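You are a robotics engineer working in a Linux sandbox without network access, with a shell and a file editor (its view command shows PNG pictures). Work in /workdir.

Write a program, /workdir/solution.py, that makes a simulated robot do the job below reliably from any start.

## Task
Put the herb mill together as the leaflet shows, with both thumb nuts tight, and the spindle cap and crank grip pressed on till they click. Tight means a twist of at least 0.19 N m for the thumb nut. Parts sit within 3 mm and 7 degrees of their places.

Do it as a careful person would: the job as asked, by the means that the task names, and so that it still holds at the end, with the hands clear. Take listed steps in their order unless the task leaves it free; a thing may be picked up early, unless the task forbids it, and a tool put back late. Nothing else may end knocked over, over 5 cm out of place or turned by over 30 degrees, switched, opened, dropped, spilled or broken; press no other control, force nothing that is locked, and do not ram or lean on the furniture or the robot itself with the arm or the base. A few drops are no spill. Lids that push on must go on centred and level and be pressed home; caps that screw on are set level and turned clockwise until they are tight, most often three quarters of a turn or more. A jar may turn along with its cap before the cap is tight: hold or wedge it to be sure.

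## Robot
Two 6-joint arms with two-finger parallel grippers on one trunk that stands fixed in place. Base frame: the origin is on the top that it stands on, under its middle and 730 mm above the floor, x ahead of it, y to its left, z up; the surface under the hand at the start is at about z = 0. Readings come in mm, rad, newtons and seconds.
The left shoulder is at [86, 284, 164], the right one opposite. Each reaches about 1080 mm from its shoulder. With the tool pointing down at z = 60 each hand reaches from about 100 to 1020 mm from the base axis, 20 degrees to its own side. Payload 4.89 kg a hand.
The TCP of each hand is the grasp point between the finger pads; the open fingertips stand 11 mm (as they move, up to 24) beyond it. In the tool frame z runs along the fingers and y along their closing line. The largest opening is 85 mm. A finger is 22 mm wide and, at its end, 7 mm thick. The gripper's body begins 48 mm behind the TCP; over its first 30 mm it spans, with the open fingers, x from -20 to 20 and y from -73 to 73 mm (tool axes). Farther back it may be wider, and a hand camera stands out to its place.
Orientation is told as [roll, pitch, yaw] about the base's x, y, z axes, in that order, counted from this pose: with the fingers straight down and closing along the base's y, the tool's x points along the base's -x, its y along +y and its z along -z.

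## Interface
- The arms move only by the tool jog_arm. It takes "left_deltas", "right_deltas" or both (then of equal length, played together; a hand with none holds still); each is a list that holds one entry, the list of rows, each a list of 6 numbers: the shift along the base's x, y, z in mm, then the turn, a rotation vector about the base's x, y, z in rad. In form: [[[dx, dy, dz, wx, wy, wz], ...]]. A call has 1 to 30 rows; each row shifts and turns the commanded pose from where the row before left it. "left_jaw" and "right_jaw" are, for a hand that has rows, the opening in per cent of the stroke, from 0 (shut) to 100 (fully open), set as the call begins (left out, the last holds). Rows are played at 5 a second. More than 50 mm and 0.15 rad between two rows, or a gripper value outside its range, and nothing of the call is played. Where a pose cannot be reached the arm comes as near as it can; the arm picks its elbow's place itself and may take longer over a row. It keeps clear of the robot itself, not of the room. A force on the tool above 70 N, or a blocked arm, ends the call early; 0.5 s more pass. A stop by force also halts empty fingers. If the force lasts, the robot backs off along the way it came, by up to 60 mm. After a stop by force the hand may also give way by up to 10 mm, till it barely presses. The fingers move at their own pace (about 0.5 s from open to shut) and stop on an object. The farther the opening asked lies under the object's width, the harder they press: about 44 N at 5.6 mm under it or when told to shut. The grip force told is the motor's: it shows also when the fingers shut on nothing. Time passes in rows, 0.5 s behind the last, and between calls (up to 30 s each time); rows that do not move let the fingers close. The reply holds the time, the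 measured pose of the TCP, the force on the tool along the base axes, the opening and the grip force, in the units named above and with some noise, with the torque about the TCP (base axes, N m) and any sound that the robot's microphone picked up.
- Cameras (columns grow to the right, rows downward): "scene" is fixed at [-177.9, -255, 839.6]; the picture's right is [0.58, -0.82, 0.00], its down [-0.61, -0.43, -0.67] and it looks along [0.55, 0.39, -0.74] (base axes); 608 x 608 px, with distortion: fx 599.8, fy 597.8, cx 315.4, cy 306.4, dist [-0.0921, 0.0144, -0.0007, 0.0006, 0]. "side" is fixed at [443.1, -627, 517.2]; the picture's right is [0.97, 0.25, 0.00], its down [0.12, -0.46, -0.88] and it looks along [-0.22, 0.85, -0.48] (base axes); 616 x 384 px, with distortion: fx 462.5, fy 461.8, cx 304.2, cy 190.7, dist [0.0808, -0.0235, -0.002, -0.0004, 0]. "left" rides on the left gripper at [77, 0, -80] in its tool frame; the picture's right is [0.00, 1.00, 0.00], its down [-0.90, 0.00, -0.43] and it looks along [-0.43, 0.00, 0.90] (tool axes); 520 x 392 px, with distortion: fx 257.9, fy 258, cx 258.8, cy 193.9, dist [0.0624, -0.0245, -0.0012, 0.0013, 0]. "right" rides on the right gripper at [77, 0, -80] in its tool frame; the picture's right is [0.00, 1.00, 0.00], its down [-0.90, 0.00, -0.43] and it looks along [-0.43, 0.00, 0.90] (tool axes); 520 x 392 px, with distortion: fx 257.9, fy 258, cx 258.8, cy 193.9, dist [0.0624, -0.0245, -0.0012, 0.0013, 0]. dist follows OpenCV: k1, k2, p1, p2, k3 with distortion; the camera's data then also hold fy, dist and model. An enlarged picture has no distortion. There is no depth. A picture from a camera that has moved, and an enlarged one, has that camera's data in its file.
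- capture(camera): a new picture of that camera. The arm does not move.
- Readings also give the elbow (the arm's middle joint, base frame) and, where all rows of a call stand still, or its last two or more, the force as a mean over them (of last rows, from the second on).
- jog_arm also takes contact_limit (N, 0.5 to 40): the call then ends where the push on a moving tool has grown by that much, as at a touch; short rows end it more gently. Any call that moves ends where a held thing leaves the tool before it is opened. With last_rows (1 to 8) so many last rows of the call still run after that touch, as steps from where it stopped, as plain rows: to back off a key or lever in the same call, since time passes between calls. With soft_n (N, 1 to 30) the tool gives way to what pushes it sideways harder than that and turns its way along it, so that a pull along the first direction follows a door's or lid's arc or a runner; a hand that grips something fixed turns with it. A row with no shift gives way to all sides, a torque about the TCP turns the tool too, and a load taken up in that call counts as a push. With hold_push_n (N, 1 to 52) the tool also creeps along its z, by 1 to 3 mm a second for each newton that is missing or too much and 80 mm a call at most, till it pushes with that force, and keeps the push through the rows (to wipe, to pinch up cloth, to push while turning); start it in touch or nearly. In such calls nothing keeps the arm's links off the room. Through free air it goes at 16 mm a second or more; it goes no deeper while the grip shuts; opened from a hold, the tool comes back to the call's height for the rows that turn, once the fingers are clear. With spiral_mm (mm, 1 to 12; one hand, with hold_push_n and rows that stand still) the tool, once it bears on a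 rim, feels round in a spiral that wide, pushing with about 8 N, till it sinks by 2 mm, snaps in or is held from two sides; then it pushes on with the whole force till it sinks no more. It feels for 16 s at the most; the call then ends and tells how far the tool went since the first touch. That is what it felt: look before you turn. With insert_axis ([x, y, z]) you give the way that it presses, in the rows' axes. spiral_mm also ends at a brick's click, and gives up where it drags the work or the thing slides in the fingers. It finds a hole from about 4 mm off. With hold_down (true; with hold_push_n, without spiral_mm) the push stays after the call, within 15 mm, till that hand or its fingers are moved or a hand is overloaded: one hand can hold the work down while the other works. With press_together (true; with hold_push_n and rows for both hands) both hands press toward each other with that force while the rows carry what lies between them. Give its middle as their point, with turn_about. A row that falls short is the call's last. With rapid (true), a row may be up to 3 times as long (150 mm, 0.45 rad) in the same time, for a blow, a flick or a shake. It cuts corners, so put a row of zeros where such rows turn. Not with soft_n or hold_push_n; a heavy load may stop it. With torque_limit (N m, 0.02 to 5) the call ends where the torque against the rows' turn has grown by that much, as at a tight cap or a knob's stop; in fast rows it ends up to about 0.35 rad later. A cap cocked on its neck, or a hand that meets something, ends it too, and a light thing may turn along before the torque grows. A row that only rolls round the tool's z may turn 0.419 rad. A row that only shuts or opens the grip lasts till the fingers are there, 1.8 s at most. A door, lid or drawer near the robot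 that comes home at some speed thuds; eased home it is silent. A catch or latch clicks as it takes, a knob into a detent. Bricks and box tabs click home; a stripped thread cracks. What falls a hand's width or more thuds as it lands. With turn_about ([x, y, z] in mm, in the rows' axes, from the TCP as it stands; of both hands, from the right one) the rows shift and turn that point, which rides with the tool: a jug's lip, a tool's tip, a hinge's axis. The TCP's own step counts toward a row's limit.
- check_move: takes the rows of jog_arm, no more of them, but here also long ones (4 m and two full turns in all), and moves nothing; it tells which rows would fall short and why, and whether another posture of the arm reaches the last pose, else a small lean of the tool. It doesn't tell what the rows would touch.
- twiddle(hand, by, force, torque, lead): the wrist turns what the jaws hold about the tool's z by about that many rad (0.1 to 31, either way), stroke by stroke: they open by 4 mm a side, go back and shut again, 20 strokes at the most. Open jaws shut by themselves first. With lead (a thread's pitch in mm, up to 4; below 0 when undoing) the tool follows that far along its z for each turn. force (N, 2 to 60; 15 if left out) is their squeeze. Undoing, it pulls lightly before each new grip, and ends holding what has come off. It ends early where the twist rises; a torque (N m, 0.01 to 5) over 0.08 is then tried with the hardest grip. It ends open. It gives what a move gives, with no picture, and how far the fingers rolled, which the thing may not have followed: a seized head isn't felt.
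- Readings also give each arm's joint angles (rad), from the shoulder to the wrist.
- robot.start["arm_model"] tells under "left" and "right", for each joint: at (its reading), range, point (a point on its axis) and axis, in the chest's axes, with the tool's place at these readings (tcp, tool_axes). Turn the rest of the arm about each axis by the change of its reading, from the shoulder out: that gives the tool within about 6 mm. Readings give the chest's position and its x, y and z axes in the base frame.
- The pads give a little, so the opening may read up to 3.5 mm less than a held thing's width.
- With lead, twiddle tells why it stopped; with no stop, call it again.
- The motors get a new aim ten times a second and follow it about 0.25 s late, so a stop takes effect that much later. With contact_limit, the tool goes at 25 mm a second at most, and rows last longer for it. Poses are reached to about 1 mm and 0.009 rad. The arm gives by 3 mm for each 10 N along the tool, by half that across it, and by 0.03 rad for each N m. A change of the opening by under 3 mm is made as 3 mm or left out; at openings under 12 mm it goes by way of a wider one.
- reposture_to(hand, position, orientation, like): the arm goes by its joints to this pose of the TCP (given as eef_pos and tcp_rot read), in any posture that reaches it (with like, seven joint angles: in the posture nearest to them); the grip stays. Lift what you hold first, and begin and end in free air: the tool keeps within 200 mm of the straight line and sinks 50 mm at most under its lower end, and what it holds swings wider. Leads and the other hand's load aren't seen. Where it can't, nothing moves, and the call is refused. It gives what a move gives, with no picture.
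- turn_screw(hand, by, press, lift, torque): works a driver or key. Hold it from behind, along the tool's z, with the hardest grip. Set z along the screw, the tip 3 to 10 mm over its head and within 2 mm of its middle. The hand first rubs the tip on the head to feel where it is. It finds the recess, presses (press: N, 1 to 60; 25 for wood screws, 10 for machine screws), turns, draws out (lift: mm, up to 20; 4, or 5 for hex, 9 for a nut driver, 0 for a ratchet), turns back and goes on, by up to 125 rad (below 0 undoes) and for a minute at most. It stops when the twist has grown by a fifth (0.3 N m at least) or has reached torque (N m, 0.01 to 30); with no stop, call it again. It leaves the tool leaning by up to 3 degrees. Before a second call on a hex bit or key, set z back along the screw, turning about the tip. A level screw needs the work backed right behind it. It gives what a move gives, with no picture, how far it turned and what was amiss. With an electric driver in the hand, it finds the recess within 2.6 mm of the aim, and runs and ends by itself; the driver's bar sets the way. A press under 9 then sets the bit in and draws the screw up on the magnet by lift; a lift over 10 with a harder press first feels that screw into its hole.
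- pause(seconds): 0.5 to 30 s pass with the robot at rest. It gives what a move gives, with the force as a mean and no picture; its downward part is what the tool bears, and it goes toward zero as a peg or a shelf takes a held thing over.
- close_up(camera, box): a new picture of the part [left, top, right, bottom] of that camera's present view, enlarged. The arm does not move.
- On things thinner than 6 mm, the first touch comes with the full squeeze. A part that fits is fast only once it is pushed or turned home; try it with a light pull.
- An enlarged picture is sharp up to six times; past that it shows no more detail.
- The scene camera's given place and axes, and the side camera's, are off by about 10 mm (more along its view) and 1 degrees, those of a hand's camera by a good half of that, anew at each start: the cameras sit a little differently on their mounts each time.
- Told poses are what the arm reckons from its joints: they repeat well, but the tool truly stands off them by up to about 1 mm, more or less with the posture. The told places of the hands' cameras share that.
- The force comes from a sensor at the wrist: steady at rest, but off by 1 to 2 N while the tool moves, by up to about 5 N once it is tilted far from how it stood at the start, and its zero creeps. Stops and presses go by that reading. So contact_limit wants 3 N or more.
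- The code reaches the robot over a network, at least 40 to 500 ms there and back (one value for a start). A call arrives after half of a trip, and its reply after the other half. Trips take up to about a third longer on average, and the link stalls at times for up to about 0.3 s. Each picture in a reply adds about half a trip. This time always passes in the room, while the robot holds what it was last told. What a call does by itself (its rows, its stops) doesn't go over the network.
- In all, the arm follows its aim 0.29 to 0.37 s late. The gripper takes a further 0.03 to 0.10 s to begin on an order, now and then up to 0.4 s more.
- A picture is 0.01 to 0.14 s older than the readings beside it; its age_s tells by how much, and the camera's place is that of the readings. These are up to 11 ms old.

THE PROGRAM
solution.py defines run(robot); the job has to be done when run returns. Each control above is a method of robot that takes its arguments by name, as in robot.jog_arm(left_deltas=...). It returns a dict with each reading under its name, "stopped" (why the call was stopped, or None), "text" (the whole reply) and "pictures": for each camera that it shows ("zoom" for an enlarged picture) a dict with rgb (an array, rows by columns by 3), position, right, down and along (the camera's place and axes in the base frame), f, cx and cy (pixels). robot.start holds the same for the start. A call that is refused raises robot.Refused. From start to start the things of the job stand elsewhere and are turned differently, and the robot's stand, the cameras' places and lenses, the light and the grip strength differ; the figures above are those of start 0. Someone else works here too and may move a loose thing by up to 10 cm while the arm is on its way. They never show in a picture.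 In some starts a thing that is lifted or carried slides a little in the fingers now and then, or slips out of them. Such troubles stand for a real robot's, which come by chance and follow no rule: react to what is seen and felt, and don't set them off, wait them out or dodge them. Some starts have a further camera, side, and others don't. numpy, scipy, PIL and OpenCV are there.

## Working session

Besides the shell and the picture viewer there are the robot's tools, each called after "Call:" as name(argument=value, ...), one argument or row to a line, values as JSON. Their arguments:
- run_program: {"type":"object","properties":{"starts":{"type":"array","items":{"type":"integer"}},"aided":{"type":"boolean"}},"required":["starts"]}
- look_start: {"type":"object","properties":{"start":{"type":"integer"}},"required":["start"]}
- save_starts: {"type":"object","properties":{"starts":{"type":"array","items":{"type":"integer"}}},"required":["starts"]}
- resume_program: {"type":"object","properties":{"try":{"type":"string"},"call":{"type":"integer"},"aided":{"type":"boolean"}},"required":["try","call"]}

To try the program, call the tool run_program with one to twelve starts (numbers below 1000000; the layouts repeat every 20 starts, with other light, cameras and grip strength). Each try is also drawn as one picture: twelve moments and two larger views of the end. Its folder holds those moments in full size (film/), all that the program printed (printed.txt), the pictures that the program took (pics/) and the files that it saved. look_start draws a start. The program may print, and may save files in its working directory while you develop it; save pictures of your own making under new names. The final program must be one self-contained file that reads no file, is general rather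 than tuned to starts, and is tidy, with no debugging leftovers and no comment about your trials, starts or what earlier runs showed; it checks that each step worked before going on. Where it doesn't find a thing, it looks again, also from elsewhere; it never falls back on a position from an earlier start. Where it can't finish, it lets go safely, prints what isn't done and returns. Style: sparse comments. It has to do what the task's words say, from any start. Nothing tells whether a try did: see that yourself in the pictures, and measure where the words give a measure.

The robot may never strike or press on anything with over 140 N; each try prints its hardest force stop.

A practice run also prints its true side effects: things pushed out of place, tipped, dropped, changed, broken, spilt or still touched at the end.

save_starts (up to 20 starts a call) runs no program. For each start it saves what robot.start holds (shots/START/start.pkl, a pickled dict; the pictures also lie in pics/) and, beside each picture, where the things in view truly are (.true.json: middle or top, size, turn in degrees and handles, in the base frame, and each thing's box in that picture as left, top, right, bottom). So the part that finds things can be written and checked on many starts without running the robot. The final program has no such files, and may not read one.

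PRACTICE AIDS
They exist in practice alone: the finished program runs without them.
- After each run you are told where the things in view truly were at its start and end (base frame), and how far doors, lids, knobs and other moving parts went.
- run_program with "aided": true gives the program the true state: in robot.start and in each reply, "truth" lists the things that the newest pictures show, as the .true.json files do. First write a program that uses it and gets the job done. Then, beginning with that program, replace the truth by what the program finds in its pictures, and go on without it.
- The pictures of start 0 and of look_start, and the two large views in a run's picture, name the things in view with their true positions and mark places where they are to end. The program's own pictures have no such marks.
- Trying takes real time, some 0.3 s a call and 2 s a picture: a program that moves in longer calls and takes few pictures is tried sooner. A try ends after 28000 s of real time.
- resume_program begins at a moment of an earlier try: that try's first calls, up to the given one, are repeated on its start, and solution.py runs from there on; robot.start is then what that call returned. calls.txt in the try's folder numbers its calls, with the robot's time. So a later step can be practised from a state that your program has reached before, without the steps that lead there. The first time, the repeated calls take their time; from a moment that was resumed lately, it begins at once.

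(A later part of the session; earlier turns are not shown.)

```bash
cd /workdir && cat src/c_vision.py src/d_room.py && cat dev/fits.py dev/log.py
```

```text
# ---------------------------------------------------------------- fitting shapes to pictures


class View:
    """An undistorted picture, its camera's pose, and what may block its sight, the fingers first."""

    def __init__(self, picture, pose, blockers=()):
        self.rgb, self.pose, self.blockers = picture["rgb"], pose, list(blockers)
        self.focal, self.centre = picture["f"], np.array([picture["cx"], picture["cy"]])
        self.size = np.array(self.rgb.shape[1::-1])
        self.image = cv2.GaussianBlur(self.rgb.astype(np.float32), (0, 0), 0.9)
        self.field, self.grain = edge_field(self.image)
        self.blurred = {0: self.field}

    def pixels(self, points):
        local = apply(inv(self.pose), points)
        return local[..., :2] / np.maximum(local[..., 2:], 1.0) * self.focal + self.centre

    def inside(self, pixels, border=3):
        return np.all((pixels > border) & (pixels < self.size - 1 - border), -1)

    def blocked(self, points):
        hidden = np.zeros(len(points), bool)
        for pose, shape in self.blockers:
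            hidden |= shape.hides(apply(inv(pose), points), apply(inv(pose), self.pose[:3, 3]))
        return hidden

    @cached_property
    def clear(self):
        """A mask of the picture that is 0 where the fingers are."""
        pose, fingers = self.blockers[0]
        mask = np.ones(self.rgb.shape[:2], np.float32)
        for *centre, hx, hy, hz, _ in fingers.blocks:
            corners = apply(pose, centre + CORNERS * (hx, hy, hz))
            cv2.fillConvexPoly(mask, cv2.convexHull(self.pixels(corners).astype(np.int32)), 0)
        return mask

    def edges(self, shape, pose):
        points, tangents = shape.outline(apply(inv(pose), self.pose[:3, 3]))
        placed = apply(pose, points)
        seen = self.inside(self.pixels(placed)) & ~self.blocked(placed)
        return points[seen], tangents[seen]

    def trace(self, points, tangents, poses):
        """Pixels and edge directions for a stack of poses."""
        local = inv(self.pose) @ poses
        at = points @ local[..., :3, :3].swapaxes(-1, -2) + local[..., None, :3, 3]
        along = tangents @ local[..., :3, :3].swapaxes(-1, -2)
        ray = at[..., :2] / np.maximum(at[..., 2:], 1.0)
        return ray * self.focal + self.centre, unit(along[..., :2] - ray * along[..., 2:])

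    def agreement(self, points, tangents, poses, blur=0):
        """Per pose and point: 1 where the picture has an edge that runs the same way."""
        if blur not in self.blurred:
            self.blurred[blur] = cv2.GaussianBlur(self.field, (0, 0), blur)
        pixels, along = self.trace(points, tangents, poses)
        at = np.clip(np.rint(pixels), 0, self.size - 1).astype(int)
        field = self.blurred[blur][at[..., 1], at[..., 0]]
        ax, ay = along[..., 0], along[..., 1]
        return (field[..., 0] * (ay * ay - ax * ax) - field[..., 1] * 2 * ax * ay) * self.inside(pixels)

    def nearest_edges(self, points, tangents, pose, reach):
        """Lines (normal, offset) of the picture's edges next to the points, and which were found."""
        pixels, along = self.trace(points, tangents, pose)
        normals = np.c_[-along[:, 1], along[:, 0]]
        steps = np.arange(-reach - 1.0, reach + 1.1, 0.5)
        profile = 0.0
        for aside in (-1.5, 0.0, 1.5):
            at = (pixels + aside * along)[:, None] + normals[:, None] * steps[:, None]
            profile += cv2.remap(self.image, at.astype(np.float32), None, cv2.INTER_LINEAR,
                                 borderMode=cv2.BORDER_REPLICATE) / 3
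        slope = norm(profile[:, 2:] - profile[:, :-2])
        before, peak, after, steps = slope[:, :-2], slope[:, 1:-1], slope[:, 2:], steps[2:-2]
        merit = np.sqrt(peak) * np.exp(-(steps / reach) ** 2)
        merit *= (peak >= after) & (peak > before) & (peak > 0.8 * self.grain)
        best = np.arange(len(points)), merit.argmax(1)
        bend = np.minimum(before[best] - 2 * peak[best] + after[best], -1e-6)
        offsets = steps[best[1]] + 0.25 * (before[best] - after[best]) / bend
        return normals, np.sum(pixels * normals, 1) + offsets, merit[best] > 0


def edge_field(image, grain=None):
    """Edge direction as a doubled angle, with a length that saturates above the picture's grain."""
    gx, gy = (cv2.Sobel(image, cv2.CV_32F, *order, scale=1 / 8) for order in ((1, 0), (0, 1)))
    xx, yy, xy = (gx * gx).sum(2), (gy * gy).sum(2), (gx * gy).sum(2)
    grain = grain or max(2.2 * float(np.sqrt(np.percentile((xx + yy)[::3, ::3], 35))), 1.5)
    return np.dstack([xx - yy, 2 * xy]) / (xx + yy + grain ** 2)[..., None], grain


def nudged(pose, sixes, axes):
    """The pose, shifted (mm) and turned (degrees) along and about the given axes by each row of six."""
    moves = np.tile(np.eye(4), (len(sixes), 1, 1))
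    moves[:, :3, :3], moves[:, :3, 3] = rot(np.radians(sixes[:, 3:])), sixes[:, :3]
    return axes @ moves @ inv(axes) @ pose


def search(shape, views, guess, spans, axes):
    """Coarse-to-fine search for the best-matching poses within the spans (mm and degrees)."""
    sights = [(view, *view.edges(shape, guess)) for view in views]
    sights = [(view, p[::1 + len(p) // 260], t[::1 + len(p) // 260]) for view, p, t in sights if len(p)]
    if not sights:
        return np.zeros((1, 6))
    probes = nudged(guess, np.r_[np.zeros((1, 6)), np.eye(6)], axes)
    traces = [view.trace(p, t, probes)[0] for view, p, t in sights]
    gain = np.max([norm(trace[1:] - trace[0]).mean(1) for trace in traces], 0) + 1e-6
    cell = 2
    while np.prod(2 * np.rint(spans * gain / cell) + 1) > 5000:
        cell *= 2
    counts = np.rint(spans * gain / cell)
    grid = np.stack(np.meshgrid(*[np.arange(-n, n + 1) for n in counts]), -1).reshape(-1, 6) * cell / gain
    around = np.stack(np.meshgrid(*[[-1, 0, 1] if span else [0] for span in spans]), -1).reshape(-1, 6)
    while True:
        poses = nudged(guess, grid, axes)
        score = sum(view.agreement(p, t, poses, 0.55 * cell if cell > 1 else 0).sum(1) for view, p, t in sights)
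        best = []
        for index in np.argsort(-score)[:400]:
            if all(np.abs((grid[index] - other) * gain).max() > 1.5 * cell for other in best):
                best.append(grid[index])
                if len(best) == (3 if cell == 1 else min(24, 2500 // len(around))):
                    break
        if cell == 1:
            return np.array(best)
        cell //= 2
        limit = spans + 2 * cell / gain
        grid = (np.array(best)[:, None] + around * cell / gain).reshape(-1, 6).clip(-limit, limit)


def refine(shape, views, guess, six, sigmas, axes):
    """Robust least squares on the nearest edges; sigmas say how far each freedom may stray."""
    free = np.flatnonzero(sigmas)
    six = six.copy()
    for reach in (3.0, 2.5, 2.0, 2.0):
        pose, sights = nudged(guess, six[None], axes)[0], []
        for view in views:
            points, tangents = view.edges(shape, pose)
            if len(points):
                normals, offsets, found = view.nearest_edges(points, tangents, pose, reach)
                sights.append((view, points[found], tangents[found], normals[found], offsets[found]))
        for _ in range(3 if sights else 0):
            poses = nudged(guess, np.r_[[six], six + 0.01 * np.eye(6)[free]], axes)
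            errors = np.hstack([np.sum(view.trace(p, t, poses)[0] * n, -1) - d for view, p, t, n, d in sights])
            slopes, weights = (errors[1:] - errors[0]) / 0.01, 0.3 / (1 + (errors[0] * 3 / reach) ** 2)
            prior = sigmas[free] ** -2.0
            six[free] -= np.linalg.solve((slopes * weights) @ slopes.T + np.diag(prior),
                                         (slopes * weights) @ errors[0] + prior * six[free])
    return nudged(guess, six[None], axes)[0]


def match(shape, views, pose):
    """How well the pictures bear out the shape at this pose: about 0 for not at all, 1 at best."""
    scores = np.concatenate([view.agreement(*view.edges(shape, pose), pose) for view in views])
    return float(scores.sum() / max(len(scores), 25))


def locate(shape, views, guess, spans, sigmas=None, axes=None):
    """The best pose near the guess, and its match."""
    spans, axes = np.array(spans, float), level(guess) if axes is None else axes
    sigmas = spans if sigmas is None else np.array(sigmas, float)
    poses = [refine(shape, views, guess, six, sigmas, axes) for six in search(shape, views, guess, spans, axes)]
    scores = [match(shape, views, pose) for pose in poses]
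    return poses[int(np.argmax(scores))], max(scores)


# ---------------------------------------------------------------- the room and what the arms must avoid

UPPER_ARM, FOREARM, WRIST_OFFSET, WRIST_LINK, TOOL_LENGTH = 425.0, 392.0, 134.0, 100.0, 242.0


class Thing:
    def __init__(self, kind, pose, known=True):
        self.kind, self.shape, self.pose = kind, SHAPES[kind], pose
        self.known = self.sighted = known
        self.strayed = self.fitted = self.fast = False

    @property
    def upright(self):
        return tilt_of(self.pose) < 20

    @property
    def middle(self):
        return apply(self.pose, (0, 0, self.shape.height / 2))

    def gaps(self, points):
        blocks = np.array(self.shape.blocks)
        out = np.abs(apply(inv(self.pose), points)[:, None] - blocks[:, :3]) - blocks[:, 3:6]
        aside = norm(np.maximum(out[..., :2], 0)) + np.minimum(out[..., :2].max(-1), 0) - blocks[:, 6]
        both = np.stack([aside, out[..., 2]], -1)
        return (norm(np.maximum(both, 0)) + np.minimum(both.max(-1), 0)).min(1)


def string(start, end, radius, count):
    """Spheres in a row; start and end may be stacks of points."""
    share = np.linspace(0, 1, count)[:, None]
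    centres = np.asarray(start, float)[..., None, :] * (1 - share) + np.asarray(end, float)[..., None, :] * share
    return np.concatenate([centres, np.full((*centres.shape[:-1], 1), radius)], -1)


def gaps_between(balls, others):
    apart = np.sum(balls[..., :3] ** 2, -1)[..., None] + np.sum(others[..., :3] ** 2, -1)[..., None, :]
    apart -= 2 * balls[..., :3] @ others[..., :3].swapaxes(-1, -2)
    return (np.sqrt(np.maximum(apart, 0)) - balls[..., 3:] - others[..., None, :, 3]).min((-1, -2))


def placed(poses, balls):
    centres = balls[:, :3] @ poses[..., :3, :3].swapaxes(-1, -2) + poses[..., None, :3, 3]
    return np.concatenate([centres, np.broadcast_to(balls[:, 3:], (*centres.shape[:-1], 1))], -1)


def lowest(balls):
    return (balls[..., 2] - balls[..., 3]).min(-1)


def hand_balls(opening):
    tip, face = fingertip(opening), opening / 2
    balls = [(0, 0, -100, 41), (0, 0, -130, 42), (79, 0, -88, 23), (52, 0, -104, 20), (-44, 0, -94, 23),
             (-44, 0, -118, 23)]
    for side in (-1, 1):
        for x in (-1, 1):
            balls += [(6 * x, side * (face + 3.3), tip - 5.5, 5), (5 * x, side * (face + 6), tip - 14, 7),
                      (5 * x, side * (face + 6), tip - 27, 8), (11 * x, side * (face + 9), tip - 45, 9),
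                      (11 * x, side * (face / 2 + 11), tip / 2 - 61, 9)]
        knuckle, elbow = np.array([0, side * (face + 24), tip - 50]), np.array([0, side * 59, -66 - face / 2])
        balls += [(*knuckle, 11), (*(knuckle + elbow) / 2, 12), (*elbow, 13), (0, side * 30, -82, 20)]
    return np.array(balls, float)


MOUNTING, POLE = Thing("mount", np.eye(4)), string((-10, 0, 130), (-270, 0, 850), 30, 28)


class Room:
    def __init__(self):
        self.left_wall, self.far_wall, self.leaflet, self.things = None, None, None, []

    def fixed_gaps(self, balls):
        """Distances of spheres from the walls, the leaflet, the neighbouring work and the trunk; least per pose."""
        centres, radii = balls[..., :3], balls[..., 3]
        x, y, z = np.moveaxis(apply(inv(self.leaflet), centres), -1, 0)
        face = np.maximum(z * np.cos(LEAFLET_LEAN) - x * np.sin(LEAFLET_LEAN) - 6, z - LEAFLET_TOP)
        beside = np.abs(y) - LEAFLET_HALF
        neighbour = ((centres - (self.far_wall - 135, self.left_wall - 865, 305)) * (-1, 1, 1)).max(-1)
        gaps = np.min([np.where((face > 0) & (beside > 0), np.hypot(face, beside), np.maximum(face, beside)), neighbour,
                       self.left_wall - centres[..., 1], self.far_wall - centres[..., 0]], 0)
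        near = norm(centres - (0, 0, 80)) < 220
        gaps[near] = np.minimum(gaps[near], MOUNTING.gaps(centres[near]))
        return np.minimum((gaps - radii).min(-1), gaps_between(balls, POLE))

    def thing_gaps(self, balls, skip=()):
        gaps = np.full(balls.shape[:-1], 100.0)
        low = balls[..., 2] - balls[..., 3] < 230
        for thing in self.things:
            near = low & (norm(balls[..., :2] - thing.pose[:2, 3]) < 160 + balls[..., 3])
            if thing.known and thing not in skip and near.any():
                gaps[near] = np.minimum(gaps[near], thing.gaps(balls[near][:, :3]) - balls[near][:, 3])
        return gaps.min(-1)

    @contextmanager
    def supposing(self, things):
        """Plans for a while as if these were the things on the table."""
        actual, self.things = self.things, things
        try:
            yield
        finally:
            self.things = actual


class Arm:
    """Closed-form kinematics; the left arm is worked as the mirror image of the right one."""

    def __init__(self, shoulder):
        self.shoulder = np.array(shoulder, float)
        self.base, self.mirror = self.shoulder[:2], np.array([1, -np.sign(shoulder[1]), 1])

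    def solve(self, poses):
        """For a stack of tool poses: link spheres, slack to the limits (mm), and the unwrapped yaw."""
        tool_x, tool_z = poses[:, :3, 0] * self.mirror, poses[:, :3, 2] * self.mirror
        wrist = (poses[:, :3, 3] - self.shoulder) * self.mirror - TOOL_LENGTH * tool_z
        radius = np.maximum(norm(wrist[:, :2]), WRIST_OFFSET)
        swing = np.arctan2(wrist[:, 1], wrist[:, 0]) - np.arcsin(WRIST_OFFSET / radius)
        out = np.c_[np.cos(swing), np.sin(swing), 0 * swing]
        side = np.cross(EZ, out)
        link = unit(np.cross(tool_z, side))
        knee = wrist - WRIST_LINK * link - WRIST_OFFSET * side
        ahead, span = np.sum(knee * out, 1), norm(knee)
        lean = np.arctan2(ahead, knee[:, 2]) - np.arccos(
            np.clip((UPPER_ARM ** 2 + span ** 2 - FOREARM ** 2) / (2 * UPPER_ARM * span), -1, 1))
        elbow = UPPER_ARM * (np.sin(lean)[:, None] * out + np.cos(lean)[:, None] * EZ)
        roll = np.arctan2(np.sum(np.cross(tool_x, link) * tool_z, 1), -np.sum(tool_x * link, 1))
        origin = 0 * wrist
        links = np.concatenate([
            string(origin - 130 * EZ, origin, 66, 4), string(60 * side, 150 * side, 66, 3),
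            string(138 * side + 0.15 * elbow, 138 * side + elbow, 52, 9),
            string(elbow + 150 * side, elbow + 10 * side, 64, 4),
            string(elbow + 7 * side, knee + 7 * side, 44, 10), string(knee - 18 * side, knee + 134 * side, 50, 4),
            string(wrist - 120 * link, wrist, 46, 3), string(wrist - 25 * tool_z, wrist + 75 * tool_z, 48, 3)], 1)
        slack = np.min([radius - 165, 805 - span, span - 158, 500 * (2.95 - np.abs(roll)), 500 * (lean + 1.5),
                        300 * (norm(np.cross(tool_z, side)) - 0.35), gaps_between(links[:, -6:], links[:, :14])], 0)
        links[..., :3] = links[..., :3] * self.mirror + self.shoulder
        return links, slack, np.degrees(swing - roll) * self.mirror[1]


def tool_pose(position, yaw, pitch=0.0):
    """Fingers down; a positive pitch leans the hand away from its camera's side."""
    return frame(position) @ turn(yaw) @ turn(pitch, EY) @ frame(matrix=DOWN)


"""python3 dev/fits.py RUN ncols scale idx... : fitted outlines of logged fits"""
from lib import *
def fits(run): return pickle.load(open(run+'/fits.pkl','rb'))
def unpack(p):
    bl=[(P,SHAPES[k] if isinstance(k,str) else fingers_shape(2*(abs(k)-3.7))) for P,k in p['blockers']]
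    return View(dict(p,rgb=cv2.imdecode(p['jpg'],1)),p['pose'],bl)
if __name__=='__main__':
    S=fits(sys.argv[1]);ims=[];lab=[]
    for a in sys.argv[4:]:
        raw=a.endswith('r');s=S[int(a.rstrip('r'))]
        for p in s['views']: ims.append(overlay(unpack(p),[] if raw else [(SHAPES[s['kind']],s['pose'])]));lab.append(a+' '+s['tag'])
    mont(ims,int(sys.argv[2]),'/workdir/v/m.png',lab,float(sys.argv[3]))


# ---- dev logging
import pickle, time, sys, traceback
np.set_printoptions(suppress=True, precision=1, linewidth=220)
KINDS = {'leaflet': 'leaflet', 'mill housing': 'housing', 'catch drawer': 'drawer', 'spindle stand': 'stand', 'spindle': 'spindle', 'burr spring': 'spring', 'cone burr': 'cone', 'ring burr': 'ring', 'hopper': 'hopper', 'thumb nut': 'nut', 'crank': 'crank', 'spindle cap': 'cap', 'crank grip': 'grip'}
KNOWN = ('clock', 'left_', 'right_', 'chest', 'left joints', 'right joints', 'hardest press', 'stops so far')
LOG = open('log.txt', 'w'); SHOTS = []; NAMES = {id(v): k for k, v in SHAPES.items()}
def log(*a): print(*a, file=LOG, flush=True)
def six(p): return np.r_[p[:3, 3], np.degrees(rotvec(p))]
def callers(n=2, k=3):
    out = []; f = sys._getframe(n)
    while f and len(out) < k:
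        if f.f_code.co_name not in ('play', 'move', '<lambda>', '<genexpr>', '<listcomp>', 'wrapped', 'once', 'attempt', 'zoom', 'view'): out.append(f.f_code.co_name)
        f = f.f_back
    return '<'.join(out)
class Proxy:
    def __init__(s, robot):
        s._r = robot; s.n = 0; s.start = robot.start; s.Refused = robot.Refused; s.seen = {}; s.t = 0
    def __getattr__(s, name):
        f = getattr(s._r, name)
        def call(**k):
            s.n += 1
            try: r = f(**k)
            except s.Refused as e: log(f'#{s.n} REFUSED {name} {e} {callers()}'); raise
            x = ' | '.join(x for x in r['text'].split('\n') if x.strip() and not x.startswith(KNOWN)).replace('the force on the tool changed by as much as was asked; the commanded pose now lies on the row\'s line, as far along as the tool got', 'TOUCH')
            if name in ('jog_arm', 'twiddle'):
                h = 'right' if 'right_deltas' in k else 'left'; s.t = r['clock']
                o = {a: b for a, b in k.items() if 'deltas' not in a and a not in ('hand', 'insert_axis')}
                log(f"#{s.n} t{r['clock']:.0f} {callers()} {h[0]} {np.array(r[h + '_eef_pos'])} {np.degrees(r[h + '_tcp_rot']).round()} w{r[h + '_gripper_width']} g{r[h + '_grip_force']:.0f} F{np.array(r[h + '_ft_force']).round()} {'M%.2f' % r[h + '_moment'][2] if 'tighten' in callers() else ''} {' '.join(f'{a}={b:.3g}' for a, b in o.items())} {x[:330]}")
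            elif name == 'check_move' and 'fall short' in x: log(f'#{s.n} CHECK {callers()} {x[:200]}')
            for o in r.get('truth') or ():
                if o['name'] in KINDS and o['name'] != 'thumb nut' or o['name'] == 'thumb nut':
                    now = (tuple(o['centre']), o.get('yaw'), o.get('tilt'))
                    old = s.seen.setdefault(o['name'], [])
                    if not any(norm(np.subtract(now[0], p[0])) < 1.9 and abs(wrap((now[1] or 0) - (p[1] or 0))) < 3 and abs((now[2] or 0) - (p[2] or 0)) < 3 for p in old):
                        old.append(now); log(f"      TRUTH {KINDS[o['name']]} {o['centre']} yaw {o.get('yaw')} tilt {o.get('tilt')} z {o.get('foot_top_z')}")
            return r
        return call
_locate = locate
def locate(shape, views, guess, spans, sigmas=None, axes=None):
    pose, q = _locate(shape, views, guess, spans, sigmas, axes)
    who = callers(2, 2)
    if not who.startswith(('candidates', 'find_leaflet', 'calibrate', 'fallen_fits')):
        kind = NAMES.get(id(shape), '?'); d = six(inv(guess) @ pose)
        log(f"   fit{len(SHOTS)} {who} {kind} q{q:.2f} d{d} at {pose[:3, 3]} yaw {yaw_of(pose):.1f}")
        SHOTS.append(dict(tag=f'{who} {kind} q{q:.2f}', kind=kind, pose=pose, guess=guess, spans=spans, sigmas=sigmas, axes=axes, views=[pack(v) for v in views]))
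    return pose, q
def pack(v):
    if not hasattr(v, 'packed'): v.packed = dict(jpg=cv2.imencode('.jpg', v.rgb, [1, 97])[1], f=v.focal, cx=v.centre[0], cy=v.centre[1], pose=v.pose, blockers=[(p, NAMES.get(id(s)) or s.blocks[0][1]) for p, s in v.blockers])
    return v.packed
_candidates = candidates
def candidates(thing, views, low, high, is_free):
    fits = _candidates(thing, views, low, high, is_free); kind = thing.kind
    log(f'   candidates {kind} fit{len(SHOTS)}', ' '.join(f'{q:.2f}@{p[0, 3]:.0f},{p[1, 3]:.0f},t{tilt_of(p):.0f}' for p, q in fits[:4]))
    SHOTS.append(dict(tag='candidates ' + kind, kind=kind, pose=fits[0][0] if fits else np.eye(4), low=low, high=high, views=[pack(v) for v in views]))
    return fits
_fallen_fits = fallen_fits
def fallen_fits(thing, view):
    fits = _fallen_fits(thing, view); best = sorted(fits, key=lambda f: -f[1])
    log(f'   fit{len(SHOTS)} fallen {thing.kind}', ' '.join(f'{q:.2f}@{p[0, 3]:.0f},{p[1, 3]:.0f},t{tilt_of(p):.0f},y{yaw_of(p):.0f}' for p, q in best[:4]))
    SHOTS.append(dict(tag=f'fallen {thing.kind} q{best[0][1]:.2f}', kind=thing.kind, pose=best[0][0], guess=thing.pose, views=[pack(view)]))
    return fits
def traced(cls, *names):
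    for name in names:
        def make(f, name):
            def wrapped(self, *a, **k):
                log(f"== {name} {getattr(a[0], 'kind', '') if a else ''}")
                try: r = f(self, *a, **k)
                except Failed as e: log(f'!! {name}: {e}'); raise
                except Exception: log(traceback.format_exc()); raise
                if name == 'survey': log('   room', six(self.room.leaflet), self.room.far_wall, self.room.left_wall)
                if name in ('is_seated', 'choose_site'): log('   ->', r if name == 'is_seated' else six(inv(self.housing.pose) @ r))
                return r
            return wrapped
        setattr(cls, name, make(getattr(cls, name), name))
traced(Assembly, 'survey', 'sweep', 'pinch', 'clear_site', 'choose_site', 'bring_out', 'slide_housing', 'set_down', 'slip_on', 'slide_in', 'screw_on', 'press_on', 'pinch_on', 'is_seated', 'stand_clear', 'stand_up', 'point_crank')
_run = run
def run(robot):
    t = time.time(); robot = Proxy(robot)
    try: _run(robot)
    except Exception: log(traceback.format_exc()); raise
    finally:
        pickle.dump(SHOTS, open('fits.pkl', 'wb')); log('real', round(time.time() - t), 'cpu', round(time.process_time()))
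```

```bash
cd /workdir && cat src/e_hand.py
```

```text
# ---------------------------------------------------------------- moving a hand and looking with it

FLIP = frame(matrix=DOWN)
PICTURE, STROKE, PALM = np.array([520.0, 392.0]), 85.0, 48.0
CRUISE, RISES = 55.0, (0, 14, 30, 55, 80, 110, 145, 190)
STANCES = [(0, 0), (20, 0), (35, 0), (0, 0.25), (20, 0.25), (0, 0.5), (45, -0.25), (55, -0.5)]  # pitch, slant
HUBS = list(product((230, 330, 430), range(-300, 301, 100), (130, 240)))


class Failed(Exception):
    """A step did not work."""


class NoWay(Failed):
    """The arm cannot get there."""


class Lost(Exception):
    """A thing was looked for everywhere, in vain."""


def told_pose(picture):
    axes = np.c_[picture["right"], picture["down"], picture["along"]]
    return frame(picture["position"], Rotation.from_matrix(axes).as_matrix())


def rows_between(poses):
    return [np.r_[b[:3, 3] - a[:3, 3], rotvec(b @ inv(a))].tolist() for a, b in zip(poses, poses[1:])]


def around(shape, pose, margin):
    """Points that enclose the shape at the pose, with a margin."""
    points = apply(pose, shape.points[::3])
    return (points[:, None] + margin * np.r_[np.eye(3), -np.eye(3)]).reshape(-1, 3)


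class Hand:
    def __init__(self, robot, side, room):
        self.robot, self.side, self.room, self.other = robot, side, room, None
        self.arm = Arm(np.add(robot.start["arm_model"][side]["point"][0], robot.start["chest position"]))
        self.lens = robot.start["pictures"][side]
        self.load, self.grasp, self.grip, self.snapped = None, None, None, False
        self.read(robot.start)
        self.aim, self.rests = self.pose, 3
        self.mount = self.nominal_mount = inv(self.pose) @ told_pose(self.lens)

    def read(self, reply):
        self.reply = reply
        self.pose = frame(reply[self.side + "_eef_pos"],
                          Rotation.from_euler("xyz", reply[self.side + "_tcp_rot"]).as_matrix() @ DOWN)
        self.opening = float(np.clip(reply[self.side + "_gripper_width"], 0, STROKE))
        self.twist = reply[self.side + "_moment"][2]
        self.snapped |= "snap" in reply["text"]
        if self.load:
            self.load.pose = self.pose @ self.grasp

    @property
    def yaw(self):
        return yaw_of(self.aim @ FLIP)

    @property
    def carried(self):
        return (self.load, self.grasp) if self.load else None

    def lose_aim(self):
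        self.aim, self.rests = self.pose, 0

    def play(self, poses, opening=None, **options):
        """Runs through the poses, one row each; returns why it stopped early, if it did."""
        if opening is not None:
            options[self.side + "_jaw"] = float(np.clip(100 * opening / STROKE, 0, 100))
        while len(poses):
            stretch, poses = [self.aim, *poses[:30]], list(poses[30:])
            self.read(self.robot.jog_arm(**{self.side + "_deltas": [rows_between(stretch)]}, **options))
            self.aim, stopped = stretch[-1], self.reply["stopped"]
            if stopped and "row's line" in stopped and norm(rotvec(self.aim @ inv(self.pose))) < 0.03:
                way = unit(self.aim[:3, 3] - stretch[0][:3, 3])
                self.aim = shift(*way * (way @ (self.pose - self.aim)[:3, 3])) @ self.aim
            elif stopped or "hold_push_n" in options or "out of reach" in self.reply["text"]:
                self.lose_aim()
                poses[:1] = self.line(self.aim, poses[0]) if poses else []
            if self.load and (self.opening < max(self.grip.width - 4.5, 1) or "left the tool" in (stopped or "")):
                part, self.load = self.load, None
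                part.known, part.strayed = False, True
                raise Failed(f"the {part.kind} slipped out of the fingers")
            if stopped:
                return stopped
        return None

    def rest(self):
        """In free air the tool scatters about its commanded pose, so the mean of its stops tells that pose."""
        self.rests += 1
        gain = max(1 / self.rests, 0.15)
        self.aim = frame(self.aim[:3, 3] + gain * (self.pose - self.aim)[:3, 3],
                         rot(gain * rotvec(self.pose @ inv(self.aim))) @ self.aim[:3, :3])

    def line(self, start, end, step=35.0):
        """Poses after start up to end, turning the way that the wrist's range allows."""
        first, last = yaw_of(start @ FLIP), yaw_of(end @ FLIP)
        swing = wrap(last - first)
        swing += 360 * np.round((np.diff(self.arm.solve(np.array([start, end]))[2])[0] - swing) / 360)
        lean, way = rotvec(turn(-last) @ end @ inv(start) @ turn(first)), end[:3, 3] - start[:3, 3]
        count = int(np.ceil(max(norm(way) / step, (np.radians(abs(swing)) + norm(lean)) / 0.14, 1)))
        share = np.arange(1, count + 1)[:, None] / count
        poses = np.tile(np.eye(4), (count, 1, 1))
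        poses[:, :3, :3] = rot(np.radians(first + share * swing) * EZ) @ rot(share * lean)
        poses[:, :3, :3] = poses[:, :3, :3] @ (turn(-first) @ start)[:3, :3]
        poses[:, :3, 3] = start[:3, 3] + share * way
        return poses

    def move(self, pose, step=35.0, still=0, opening=None, **options):
        return self.play([*self.line(self.aim, pose, step), *[pose] * still], opening, **options)

    def set_opening(self, opening):
        self.play([self.aim] * 2, opening)

    def let_go(self, extra=12.0):
        self.load = None
        self.set_opening(self.opening + extra)

    def balls(self):
        return np.r_[self.arm.solve(self.pose[None])[0][0], placed(self.pose, hand_balls(self.opening))]

    def slack(self, poses, opening, load=None, skip=(), margin=12.0):
        """Per pose, the mm to spare over the arm's limits and the margins kept from everything."""
        poses = np.array(poses)
        links, limits, _ = self.arm.solve(poses)
        hand = placed(poses, hand_balls(opening))
        gaps = [limits, 100 * (lowest(hand) + 1), lowest(links[:, 16:]) - 8,
                self.room.thing_gaps(links[:, 4:], skip) - 4]
        if load:
            hand = np.concatenate([hand, placed(poses @ load[1], load[0].shape.balls)], 1)
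            skip = (*skip, load[0])
        moving = np.concatenate([links[:, 4:], hand], 1)
        gaps += [self.room.fixed_gaps(moving) - max(margin, 6), gaps_between(moving, self.other.balls()) - 15,
                 gaps_between(hand, links[:, :7]) - 14, gaps_between(hand, links[:, 7:30]) - 5,
                 self.room.thing_gaps(hand, skip) - margin]
        return np.min(gaps, 0)

    def route(self, goal, opening, margin):
        """The easiest free way: straight up, across (by a hub if need be) and straight down; or None."""
        start, load = self.aim, self.carried
        slack = partial(self.slack, opening=opening, load=load, margin=margin)
        floor, room = slack([start, goal], margin=0).clip(None, 0)
        if room < 0:
            return None
        columns = []
        for end, other in ((start, goal), (goal, start)):
            heights = np.unique([*RISES, max((other - end)[2, 3], 0)])
            column = np.array([raised(end, height) for height in heights])
            reached = np.minimum.accumulate(slack(column, margin=0)) >= floor - 1
            columns.append(list(column[reached & (slack(column) >= floor - 1)]))
        midway = self.line(start, goal)
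        hubs = np.array([frame(hub, midway[len(midway) // 2][:3, :3]) for hub in HUBS])
        hubs, checked = list(hubs[slack(hubs) > 15]), {}
        body = np.r_[hand_balls(opening), placed(load[1], load[0].shape.balls)] if load else hand_balls(opening)
        cruise = CRUISE * (norm((goal - start)[:2, 3]) > 100)
        too_low = {id(pose): max(cruise - lowest(placed(pose, body)), 0) for pose in sum(columns, hubs)}

        def effort(way):
            length = norm(np.diff([pose[:3, 3] for pose in way], axis=0)).sum()
            return length + sum(60 + 12 * too_low[id(pose)] for pose in way[1:-1])

        def is_free(a, b, leaving):
            if (id(a), id(b)) not in checked:
                across = np.r_[[a], self.line(a, b)]
                least = np.minimum(floor - 1 + 2 * np.arange(len(across)), 0) * leaving
                checked[id(a), id(b)] = (np.abs(np.diff(self.arm.solve(across)[2])).max() < 60
                                         and np.all(slack(across) >= least))
            return checked[id(a), id(b)]

        ways = [[start, up, *via, down, goal] for up, down in product(*columns) for via in [(), *zip(hubs)]]
        for way in sorted(ways, key=effort)[:600]:
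            if all(is_free(a, b, a is way[1]) for a, b in zip(way[1:-2], way[2:-1])):
                legs = [[*self.line(a, b), b] for a, b in zip(way, way[1:]) if np.abs(a - b).max() > 1e-3]
                return [pose for leg in legs for pose in leg] or [goal]
        return None

    def way_to(self, goal, opening, beyond=()):
        """A route from here that the robot itself also accepts, the poses beyond it included."""
        path = self.route(goal, opening, 12) or self.route(goal, opening, 5)
        if path:
            coarse = [self.aim, *path[::-(1 + len(path) // 27)][::-1], *beyond]
            if "fall short" not in self.robot.check_move(**{self.side + "_deltas": [rows_between(coarse)]})["text"]:
                return path
        return None

    def follow(self, path, opening=None):
        stopped = self.play([*path, path[-1]], opening)
        if stopped or norm((self.pose - path[-1])[:3, 3]) > 8:
            self.lose_aim()
            raise Failed(f"the {self.side} hand did not get through")
        self.rest()

    def travel(self, poses, opening=None):
        """Travels to the first of the poses that has room about it and a free way to it; returns its index."""
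        width, tries = self.opening if opening is None else opening, 0
        for first in range(0, len(poses), 40):
            for index in first + np.flatnonzero(self.slack(poses[first:first + 40], width, self.carried, margin=2) > 0):
                path, tries = self.way_to(poses[index], width), tries + 1
                if path:
                    self.follow(path, opening)
                    return index
                if tries == 40:
                    break
        raise NoWay(f"the {self.side} hand has no free way")

    def settle(self, goal):
        """Comes to a pose in free air as closely as the joints' steps allow."""
        for _ in range(3):
            there = norm((self.pose - goal)[:3, 3]) < 0.65 and norm(rotvec(self.pose @ inv(goal))) < 0.006
            if there and self.rests > 2:
                break
            self.move(goal, 12.0, still=1)
            self.rest()

    def rise(self, least=0.0):
        """Goes straight up until hand and load are clear of everything on the table."""
        heights = np.arange(least, 160, 8.0)
        poses = np.array([raised(self.aim, height) for height in heights])
        if self.load:
            balls = placed(poses, np.r_[hand_balls(self.opening), placed(self.grasp, self.load.shape.balls)])
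        else:
            balls = placed(poses, np.concatenate([hand_balls(width) for width in np.linspace(0, STROKE, 5)]))
        clear = (self.room.thing_gaps(balls, (self.load,)) > 6) & (lowest(balls) > 20)
        if self.move(poses[np.argmax(clear) if clear.any() else -1], 15.0, still=1):
            raise Failed(f"the {self.side} hand is held back")
        self.rest()

    def free_roll(self, way, opening, skip):
        """By how many degrees the hand can roll where it stands, anticlockwise (1) or clockwise (-1)."""
        poses = [self.aim @ turn(-way * angle) for angle in range(10, 350, 10)]
        return 10 * int(np.argmax(self.slack(poses, opening, skip=skip, margin=3) < 0))

    def zoom(self, box):
        return self.robot.close_up(camera=self.side, box=[float(edge) for edge in box])["pictures"]["zoom"]

    def camera_at(self, position, yaw, pitch=0.0):
        """The tool pose that puts the hand's camera at this position."""
        return tool_pose(position, yaw, pitch) @ shift(*-self.mount[:3, 3])

    def calibrate(self):
        """Finds how the camera truly sits on the hand, from where it sees the open finger pads."""
        self.play([self.aim] * 3, STROKE)
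        pads = np.eye(4)
        for box, span in (((0, 0, *PICTURE), 28), ((70, 170, 450, 392), 2)):
            view = View(self.zoom(box), self.nominal_mount)
            pads, quality = locate(pads_shape(85.2), [view], pads, [span] * 3 + [0] * 3, [12, 12, 12, 2, 2, 2])
        self.mount = inv(pads) @ self.nominal_mount
        return quality

    def view(self, box, skip=()):
        """An enlarged view; all known things but the skipped ones may block it."""
        blockers = [(thing.pose, thing.shape) for thing in self.room.things if thing.known and thing not in skip]
        return View(self.zoom(box), self.pose @ self.mount, [(self.pose, fingers_shape(self.opening)), *blockers])

    def panorama(self):
        """The whole field of view in four enlarged, overlapping views."""
        return [self.view(np.r_[PICTURE * corner, PICTURE * np.add(corner, 0.54)])
                for corner in product((0, 0.46), repeat=2)]

    def pixels(self, pose, points):
        local = apply(inv(pose @ self.mount), points)
        return local[:, :2] / np.maximum(local[:, 2:], 1) * self.lens["f"] + (self.lens["cx"], self.lens["cy"])

    def look(self, points, skip=()):
        """An enlarged view that takes in the points."""
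        pixels = self.pixels(self.pose, points)
        half = PICTURE * np.clip((np.ptp(pixels, axis=0) / PICTURE).max(), 1 / 6, 1) / 2
        middle = np.clip((pixels.min(0) + pixels.max(0)) / 2, half, PICTURE - half)
        return self.view(np.r_[middle - half, middle + half], skip)

    def go_and_see(self, points, distance, slant=0.0, yaw=None, insist=1.0):
        """Takes the camera to where it sees the points, as near to the distance, slant and yaw as may be."""
        yaw = self.yaw if yaw is None else yaw
        top = np.r_[(points.min(0) + points.max(0))[:2] / 2, points[:, 2].max()]
        points, poses, efforts = points[::1 + len(points) // 60], [], []
        for further, (pitch, lean), swing in product((0, 45, 110), STANCES, range(-180, 180, 20)):
            eye = top + (distance + further) * (EZ - (slant + lean) * turn(yaw + swing)[:3, 0])
            pose = self.camera_at(eye, yaw + swing, pitch)
            pixels = self.pixels(pose, points)
            unseen = np.any((pixels < 8) | (pixels > PICTURE - 8), 1)
            unseen |= (pixels[:, 1] > 250) & (np.abs(pixels[:, 0] - 260) > 95)
            efforts.append(further / 60 + 3 * abs(lean) + pitch / 40 + insist * abs(swing) / 150 + 12 * unseen.mean())
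            poses.append(pose)
        room = self.slack(poses, self.opening if self.load else STROKE, self.carried, margin=0)
        self.travel(np.array(poses)[np.argsort(efforts - np.minimum(room, 16) / 3)], None if self.load else STROKE)
        self.play([self.aim])
```

```bash
cd /workdir && sed -n 1,330p src/h_job.py
```

```text
# ---------------------------------------------------------------- the assembly

ATTEMPTS = 9
SPINDLE_FOOT = 48.0
SPINDLE_TOP = SPINDLE_FOOT + SPINDLE_LENGTH
CRANK_Z, CRANK_PLAY = SPINDLE_FOOT + SPINDLE_SHOULDER, 4.0
NUT_HOLD, NUT_CLEAR, NUT_PITCH, NUT_TURNS = 127.5, 31.0, 1.0, 9
NUT_SNUG, NUT_TIGHT, NUT_AMPLE = 0.14, 0.22, 0.31
PINCH_Z, PINCH_RUN, PINCH_WIDE, PINCH_NARROW, PINCH_HOME = 152.0, 36.0, 50.0, 43.0, 36.8


class Seat(NamedTuple):
    place: tuple    # in the housing's frame
    top: float      # height of what the part goes over or into
    guided: float   # height of the part's foot from which on the spindle is inside it; 0 if it never is
    free: float     # how far above its place the part may stop and still count as put on


SEATS = {
    "drawer": Seat((0, FRONT_Y, FLOOR_Z), 0, 0, 0),
    "spindle": Seat((0, 0, SPINDLE_FOOT), BUSH_TOP, 0, 4),
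    "spring": Seat((0, 0, BUSH_TOP), SPINDLE_TOP, 130, 2),
    "cone": Seat((0, 0, 78), SPINDLE_TOP, 130, 2),
    "ring": Seat((0, 0, 60), SPINDLE_TOP, 0, 2),
    "hopper": Seat((0, 0, 90.1), SPINDLE_TOP, 114, 2),
    "nut": Seat((STUD_X, 0, 93.8), STUD_TOP, 0, 8.4),
    "crank": Seat((0, 0, CRANK_Z), SPINDLE_TOP, 147, 2),
    "grip": Seat((PIN_X, 0, CRANK_Z + 2), CRANK_Z + PIN_TOP, 0, 5),
    "cap": Seat((0, 0, CRANK_Z + 12), SPINDLE_TOP, 0, 6),
}
DRAWER_WAY, KNOB = [(-95, 22), (-87, 2), (-48, 2)], 26.0
# Places of the TCP in the housing's frame, yaws to try there, and how many of them must be free.
WORK = [(0, 0, 220, ANY_YAW[::2], 8), (0, 0, 110, ANY_YAW[::2], 8), (-STUD_X, 0, 175, ANY_YAW[::2], 6),
        (STUD_X, 0, 175, ANY_YAW[::2], 6), (PIN_X, 0, 210, ANY_YAW[::2], 6), (0, -120, 100, ACROSS, 1),
        (0, -130, 44, ACROSS, 1)]


class Assembly(Bench):
    def place_of(self, part, housing=None):
        """Where the part belongs, going by the things that it sits on."""
        housing = self.housing.pose if housing is None else housing
        x, y, z = SEATS[part.kind].place
        if part.kind == "nut" and self.all("nut").index(part):
            x = -x
        place = housing @ shift(x, y, z)
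        if part.kind == "grip" and self.crank.fitted:
            place[:2, 3] = apply(self.crank.pose, (PIN_X, 0, PIN_TOP))[:2]
        elif part.kind in ("crank", "cap") and self.spindle.fitted:
            place[:2, 3] = apply(self.spindle.pose, (0, 0, SPINDLE_LENGTH))[:2]
        return level(place)

    def seatings(self, part, grasp, opening, housing=None):
        """The ways in that have room, the easiest first; each is a list of tool poses."""
        hand, seat, place = self.hand, SEATS[part.kind], self.place_of(part, housing)
        ground, entry, twist = place[2, 3] - seat.place[2], place, 0.0
        if seat.guided and self.spindle.fitted:
            twist = wrap(yaw_of(inv(place) @ self.spindle.pose), 90) * (part is self.crank)
            entry = flat(*apply(self.spindle.pose, (0, 0, SPINDLE_LENGTH))[:2], yaw_of(place) + twist, place[2, 3])
        if part.kind == "drawer":
            stages = [place @ shift(0, y, z) for y, z in DRAWER_WAY]
        else:
            stages = [(entry, seat.top + 6)]
            if seat.guided:
                stages += [(entry, seat.guided), (place @ turn(-np.sign(twist) * CRANK_PLAY), seat.guided - 6)]
            stages = [raised(pose, height - seat.place[2]) for pose, height in stages] + [place]
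        ways = np.array([np.array(stages) @ turn(yaw) @ inv(grasp)
                         for yaw in range(0, 360, SYMMETRY.get(part.kind, 15))])
        if seat.top == SPINDLE_TOP:
            ways[..., 2, 3] = np.maximum(ways[..., 2, 3], ground + SPINDLE_TOP + 1.5 - PALM)
        slack = np.minimum(hand.slack(ways[:, 0], opening, (part, grasp), margin=2),
                           hand.slack(ways[:, -1], opening + 12, skip=(part, self.spindle), margin=0))
        effort = [abs(wrap(yaw_of(way[0] @ FLIP) - hand.yaw)) / 30 for way in ways] - np.minimum(slack, 12)
        return [ways[index] for index in np.argsort(effort) if slack[index] > 0]

    def fitting_picks(self, part):
        """The ways to take the part from which it can go straight into its place."""
        return self.picks(part, grips_of(part)[:1], PITCHES if part is self.spindle else (0,),
                          lambda pick: self.seatings(part, inv(pick.pose) @ part.pose, pick.grip.width))

    def is_handy(self, part, pose):
        """Whether the part, standing at the pose, is out of the way and can be taken beside the growing mill."""
        trial, others = Thing(part.kind, pose), [thing for thing in self.room.things if thing is not part]
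        mill = self.reserved[0]
        with self.room.supposing(self.reserved[:-1] if part.kind == "drawer" else self.reserved):
            if self.room.thing_gaps(placed(pose, part.shape.balls)) < 5:
                return False
        with self.room.supposing(others + [mill] * (part.kind != "drawer")):
            picks = list(islice(self.picks(trial, GRIPS[part.kind][:1], (0,)), 4))
        if part.kind in ("drawer", "crank"):
            with self.room.supposing(self.all("stand") + [self.spindle] * (part.kind == "drawer")):
                picks = [pick for pick in picks
                         if self.seatings(part, inv(pick.pose) @ pose, pick.grip.width, mill.pose)]
        return bool(picks)

    def bring_out(self, part):
        def leads_out(pick):
            return next(self.spots(part, inv(pick.pose) @ part.pose, pick.grip.width), None) is not None

        self.lift(part, self.picks(part, GRIPS[part.kind], PITCHES, leads_out))
        self.set_down(lambda spot: self.is_handy(part, spot))

    def fetch(self, part):
        first = next(self.fitting_picks(part), None) if part.known else None
        self.find(part, first and yaw_of(first.pose @ FLIP))
        try:
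            self.lift(part, self.fitting_picks(part))
        except NoWay:
            if part is self.spindle:
                raise
            self.bring_out(part)
            self.find(part)
            self.lift(part, self.fitting_picks(part))

    def standing(self):
        """The things that cannot be moved out of the way."""
        return [thing for thing in self.things if thing.kind in ("stand", "spindle", "packet")]

    def is_open(self, thing, spare):
        balls = placed(thing.pose, thing.shape.balls[::5])
        with self.room.supposing(self.standing()):
            return min(self.room.fixed_gaps(balls), self.room.thing_gaps(balls)) > spare

    def is_workable(self, site, spare=0.0):
        """Whether the hand would get at every place of the mill, with room to spare, if the housing stood there."""
        hand, room, fixed = self.hand, self.room, self.standing()
        places = apply(site, [work[:3] for work in WORK[:-2]])
        if norm(places[:, :2] - hand.arm.base).min() < 245 + spare or not self.is_open(Thing("mill", site), 3 + spare):
            return False
        with room.supposing(fixed):
            for x, y, z, yaws, needed in WORK:
                poses = [site @ tool_pose((x, y, z), yaw) for yaw in yaws]
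                if np.sum(hand.slack(poses, 50, margin=2) > spare) < needed:
                    return False
        with room.supposing(fixed + [Thing("housing", site)]):
            drawer, grip = Thing("drawer", np.eye(4)), GRIPS["drawer"][0]
            return (any(self.seatings(drawer, inv(grip_pose(np.eye(4), grip, yaw)), grip.width, site)
                        for yaw in grip.yaws)
                    and next(self.picks(self.spindle, GRIPS["spindle"], PITCHES), None) is not None)

    def track(self, site):
        """The housing at places along the way from where it stands to the site."""
        way = (site - level(self.housing.pose))[:3, 3]
        return [Thing("housing", shift(*-way * share) @ site) for share in np.linspace(0, 1, int(norm(way) / 25) + 2)]

    def choose_site(self):
        """Where the housing stands, if that will do, or else the nearest good place for it."""
        here, best = level(self.housing.pose), None
        if self.is_workable(here):
            return here
        for move in sorted(product(range(-300, 301, 12), repeat=2), key=norm):
            site = shift(*move) @ here
            if best is not None and norm((site - here)[:2, 3]) > norm((best - here)[:2, 3]) + 100:
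                break
            if self.is_workable(site, 6.0) and all(self.is_open(thing, 3.0) for thing in self.track(site)[:-1]):
                best = site if best is None else best
                with self.room.supposing(self.standing()):
                    if len(self.pinches(site @ shift(PIN_X))) > 3:
                        return site
        if best is None:
            raise Failed("there is no room to work round the housing")
        return best

    def clear_site(self):
        """Moves aside the parts that are in the way or hard to get at, and shifts the housing if it must."""
        if self.hand.load:
            self.set_down()
        if not self.stand.known:
            self.find(self.stand)
        self.find(self.housing)
        self.measure_mill()
        site = self.choose_site()
        stays = np.allclose(site, level(self.housing.pose))
        self.reserved = [Thing("mill", site), *([] if stays else self.track(site)), Thing("way", site)]
        for part in self.room.things:
            if part.kind in SEATS and part is not self.spindle:
                if not part.known:
                    self.find(part)
                for _ in range(2):
                    if not self.hand.load and not self.is_handy(part, part.pose):
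                        self.find(part)
                        with suppress(NoWay):
                            self.bring_out(part)
        if self.hand.load or stays:
            return not self.hand.load
        for thing in self.track(site):
            if self.room.thing_gaps(placed(thing.pose, thing.shape.balls[::5]), (self.housing,)) < 0:
                raise Failed("a part stands in the housing's way")
        self.slide_housing(site)
        return self.is_workable(level(self.housing.pose)) and self.clear_site()

    def slide_housing(self, site):
        hand, housing = self.hand, self.housing
        self.find(housing)
        self.take(housing, self.picks(housing, GRIPS["housing"], PITCHES, lambda pick: hand.slack(
            [site @ inv(housing.pose) @ pick.pose], pick.opening, skip=(housing,), margin=3)[0] > 0))
        hand.move(site @ inv(hand.grasp), 3.0, still=2, contact_limit=25)
        hand.let_go(8)
        housing.pose = flat(*housing.pose[:2, 3], yaw_of(housing.pose))
        hand.rise(50)
        self.find(housing)

    def measure_mill(self):
        """Measures the housing, and the spindle's top or the crank on it, from straight above."""
        hand, housing, spindle, crank = self.hand, self.housing, self.spindle, self.crank
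        for _ in range(2):
            points = apply(housing.pose, np.r_[CORNERS * (72, 42, 0) + (0, 0, 66), [(0, 0, SPINDLE_TOP)]])
            hand.go_and_see(points, 120)
            view = hand.look(around(housing.shape, housing.pose, 3), skip=(housing,))
            pose, quality = locate(housing.shape, [view], housing.pose, [5, 5, 0, 0, 0, 3])
            before = housing.pose
            if quality > LOOKS["housing"].least:
                housing.pose = pose
            else:
                housing.known = False
                self.find(housing)
            for part in self.room.things:
                if part.fitted:
                    part.pose = housing.pose @ inv(before) @ part.pose
            if quality > LOOKS["housing"].least:
                break
        if spindle.fitted and not crank.fitted:
            guess = housing.pose @ shift(z=SPINDLE_FOOT) @ turn(wrap(yaw_of(inv(housing.pose) @ spindle.pose), 90))
            view = hand.look(apply(guess, CORNERS * 9 + (0, 0, SPINDLE_LENGTH)), skip=(spindle,))
            pose, quality = locate(spindle.shape, [view], guess, [0, 0, 0, 2.5, 2.5, 45], [0.2, 0.2, 0.3, 3, 3, 45])
            if quality < 0.45:
                raise Failed("the spindle's top is not where it should be")
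            spindle.pose = pose
        if crank.fitted:
            before, view = crank.pose, hand.look(around(crank.shape, crank.pose, 15), skip=(crank,))
            pose, quality = locate(crank.shape, [view], before, [1, 1, 0, 0, 0, 25], [0.5, 0.5, 0, 0, 0, 25])
            if quality > 0.4:
                for part in (crank, *self.all("grip")):
                    part.pose = pose @ inv(before) @ part.pose if part.fitted else part.pose

    def is_seated(self, part):
        """Looks for the part at its place, from aside and from above, and measures the mill anew."""
        hand, drawer = self.hand, part.kind == "drawer"
        place = self.place_of(part)
        part.pose, part.known, part.fitted = place, True, False
        points = around(part.shape, place, 8)
        points = points[apply(inv(place), points)[:, 1] < 10] if drawer else points[points[:, 2] > 60]
        hand.go_and_see(points, 140, 0.45, yaw_of(place) + 90 if drawer else None, 4.0 if drawer else 1.0)
        views = [hand.look(points, skip=(part,))]
        self.measure_mill()
        views.append(hand.look(points, skip=(part,)))
        place, swing = self.place_of(part), {"spindle": 45, "crank": 20, "cone": 15, "hopper": 2}.get(part.kind, 0)
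        spans = [1.5, 3, 0, 0, 0, 1] if drawer else [2, 2, 2.5, 0, 5 * (part is self.crank), swing]
        pose, quality = locate(part.shape, views, place, spans, np.add(spans, (0, 0, 0.3, 0.7, 0.7, 0)))
        spans = [2, 25, 0, 0, 0, 2] if drawer else [2.5, 2.5, 30, 0, 0, swing]
        other, better = locate(part.shape, views, place @ (shift(y=-24) if drawer else shift(z=29)), spans,
                               np.add(spans, (0, 0, 0.3, 3, 3, 0)))
        if better > quality + 0.1:
            pose, quality = other, better
        part.pose, part.known = pose, quality > 0.3
        off = inv(place) @ pose
        off[2, 3] = max(off[2, 3], off[2, 3] / 2)
        play = 2.0 * (part.kind in ("crank", "grip"))
        part.fitted = bool(part.known and norm(off[:3, 3]) < 2.8 + play and tilt_of(off) < 4.5 + play)
        return part.fitted

    def is_on_mill(self, part):
        off = (inv(self.place_of(part)) @ part.pose)[:3, 3]
        if part is self.hand.load or not part.known:
            return False
        return abs(off[0]) < 4 and (-50 < off[1] < 4 if part.kind == "drawer" else abs(off[1]) < 4 and off[2] > -4)

    def check_mill(self):
        """Makes sure, from where the hand is, that the housing still stands where it was measured."""
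        hand, housing = self.hand, self.housing
        view = hand.look(around(housing.shape, housing.pose, 3), skip=(housing,))
        if len(view.edges(housing.shape, housing.pose)[0]) > 60:
            pose, quality = locate(housing.shape, [view], housing.pose, [4, 4, 0, 0, 0, 2])
            moved = norm((pose - housing.pose)[:2, 3]) > 2.5
            if quality < 0.5 or moved and quality > match(housing.shape, [view], housing.pose) + 0.08:
                hand.rise(20)
                self.measure_mill()
                raise Failed("the mill has been moved")

    def approach(self, part):
        """Carries the part to where its way in begins, and returns that way."""
        hand = self.hand
        if hand.load is not part:
            self.fetch(part)
        starts = [way[0] for way in self.seatings(part, hand.grasp, hand.opening)]
        start = starts[hand.travel(starts)]
        self.check_hold()
        self.check_mill()
        ways = self.seatings(part, hand.grasp, hand.opening)
        if not ways:
            raise NoWay(f"there is no room to put the {part.kind} on")
        return min(ways, key=lambda way: np.abs(way[0] - start).sum())

    def lower(self, part, way):
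        """Lowers the part along its way, feeling round for the hole wherever it catches."""
        hand, low_enough = self.hand, way[-1][2, 3] + SEATS[part.kind].free
        hand.settle(way[0])
        for _ in range(4):
            path = [hand.aim]
            for stage in [*way[1:-1], raised(way[-1], -1)]:
                if stage[2, 3] < path[-1][2, 3]:
                    path += list(hand.line(path[-1], stage, 3.0))
            hand.play(path[1:], contact_limit=4)
            caught = hand.pose[2, 3]
            if caught < low_enough:
                return
            self.check_mill()
            hand.play([hand.aim] * 2, hold_push_n=6, spiral_mm=3, insert_axis=[0, 0, -1])
            if hand.pose[2, 3] < low_enough:
                return
            if hand.pose[2, 3] > caught - 1.5:
                break
            way = shift(*(hand.pose - way[np.argmin(np.abs(way[:, 2, 3] - caught))])[:2, 3]) @ way
        hand.rise(10)
        self.check_hold()
        self.measure_mill()
        raise Failed(f"the {part.kind} did not go on")

    def slip_on(self, part):
        if not part.fitted:
            self.lower(part, self.approach(part))
            self.hand.let_go()
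            self.hand.rise(30)

    def slide_in(self, drawer):
        hand = self.hand
        if not self.is_on_mill(drawer):
            _, start, end = self.approach(drawer)
            hand.settle(start)
            if hand.move(end, 4.0, contact_limit=5) and norm((hand.pose - end)[:3, 3]) > 8:
                hand.move(start, 8.0)
```

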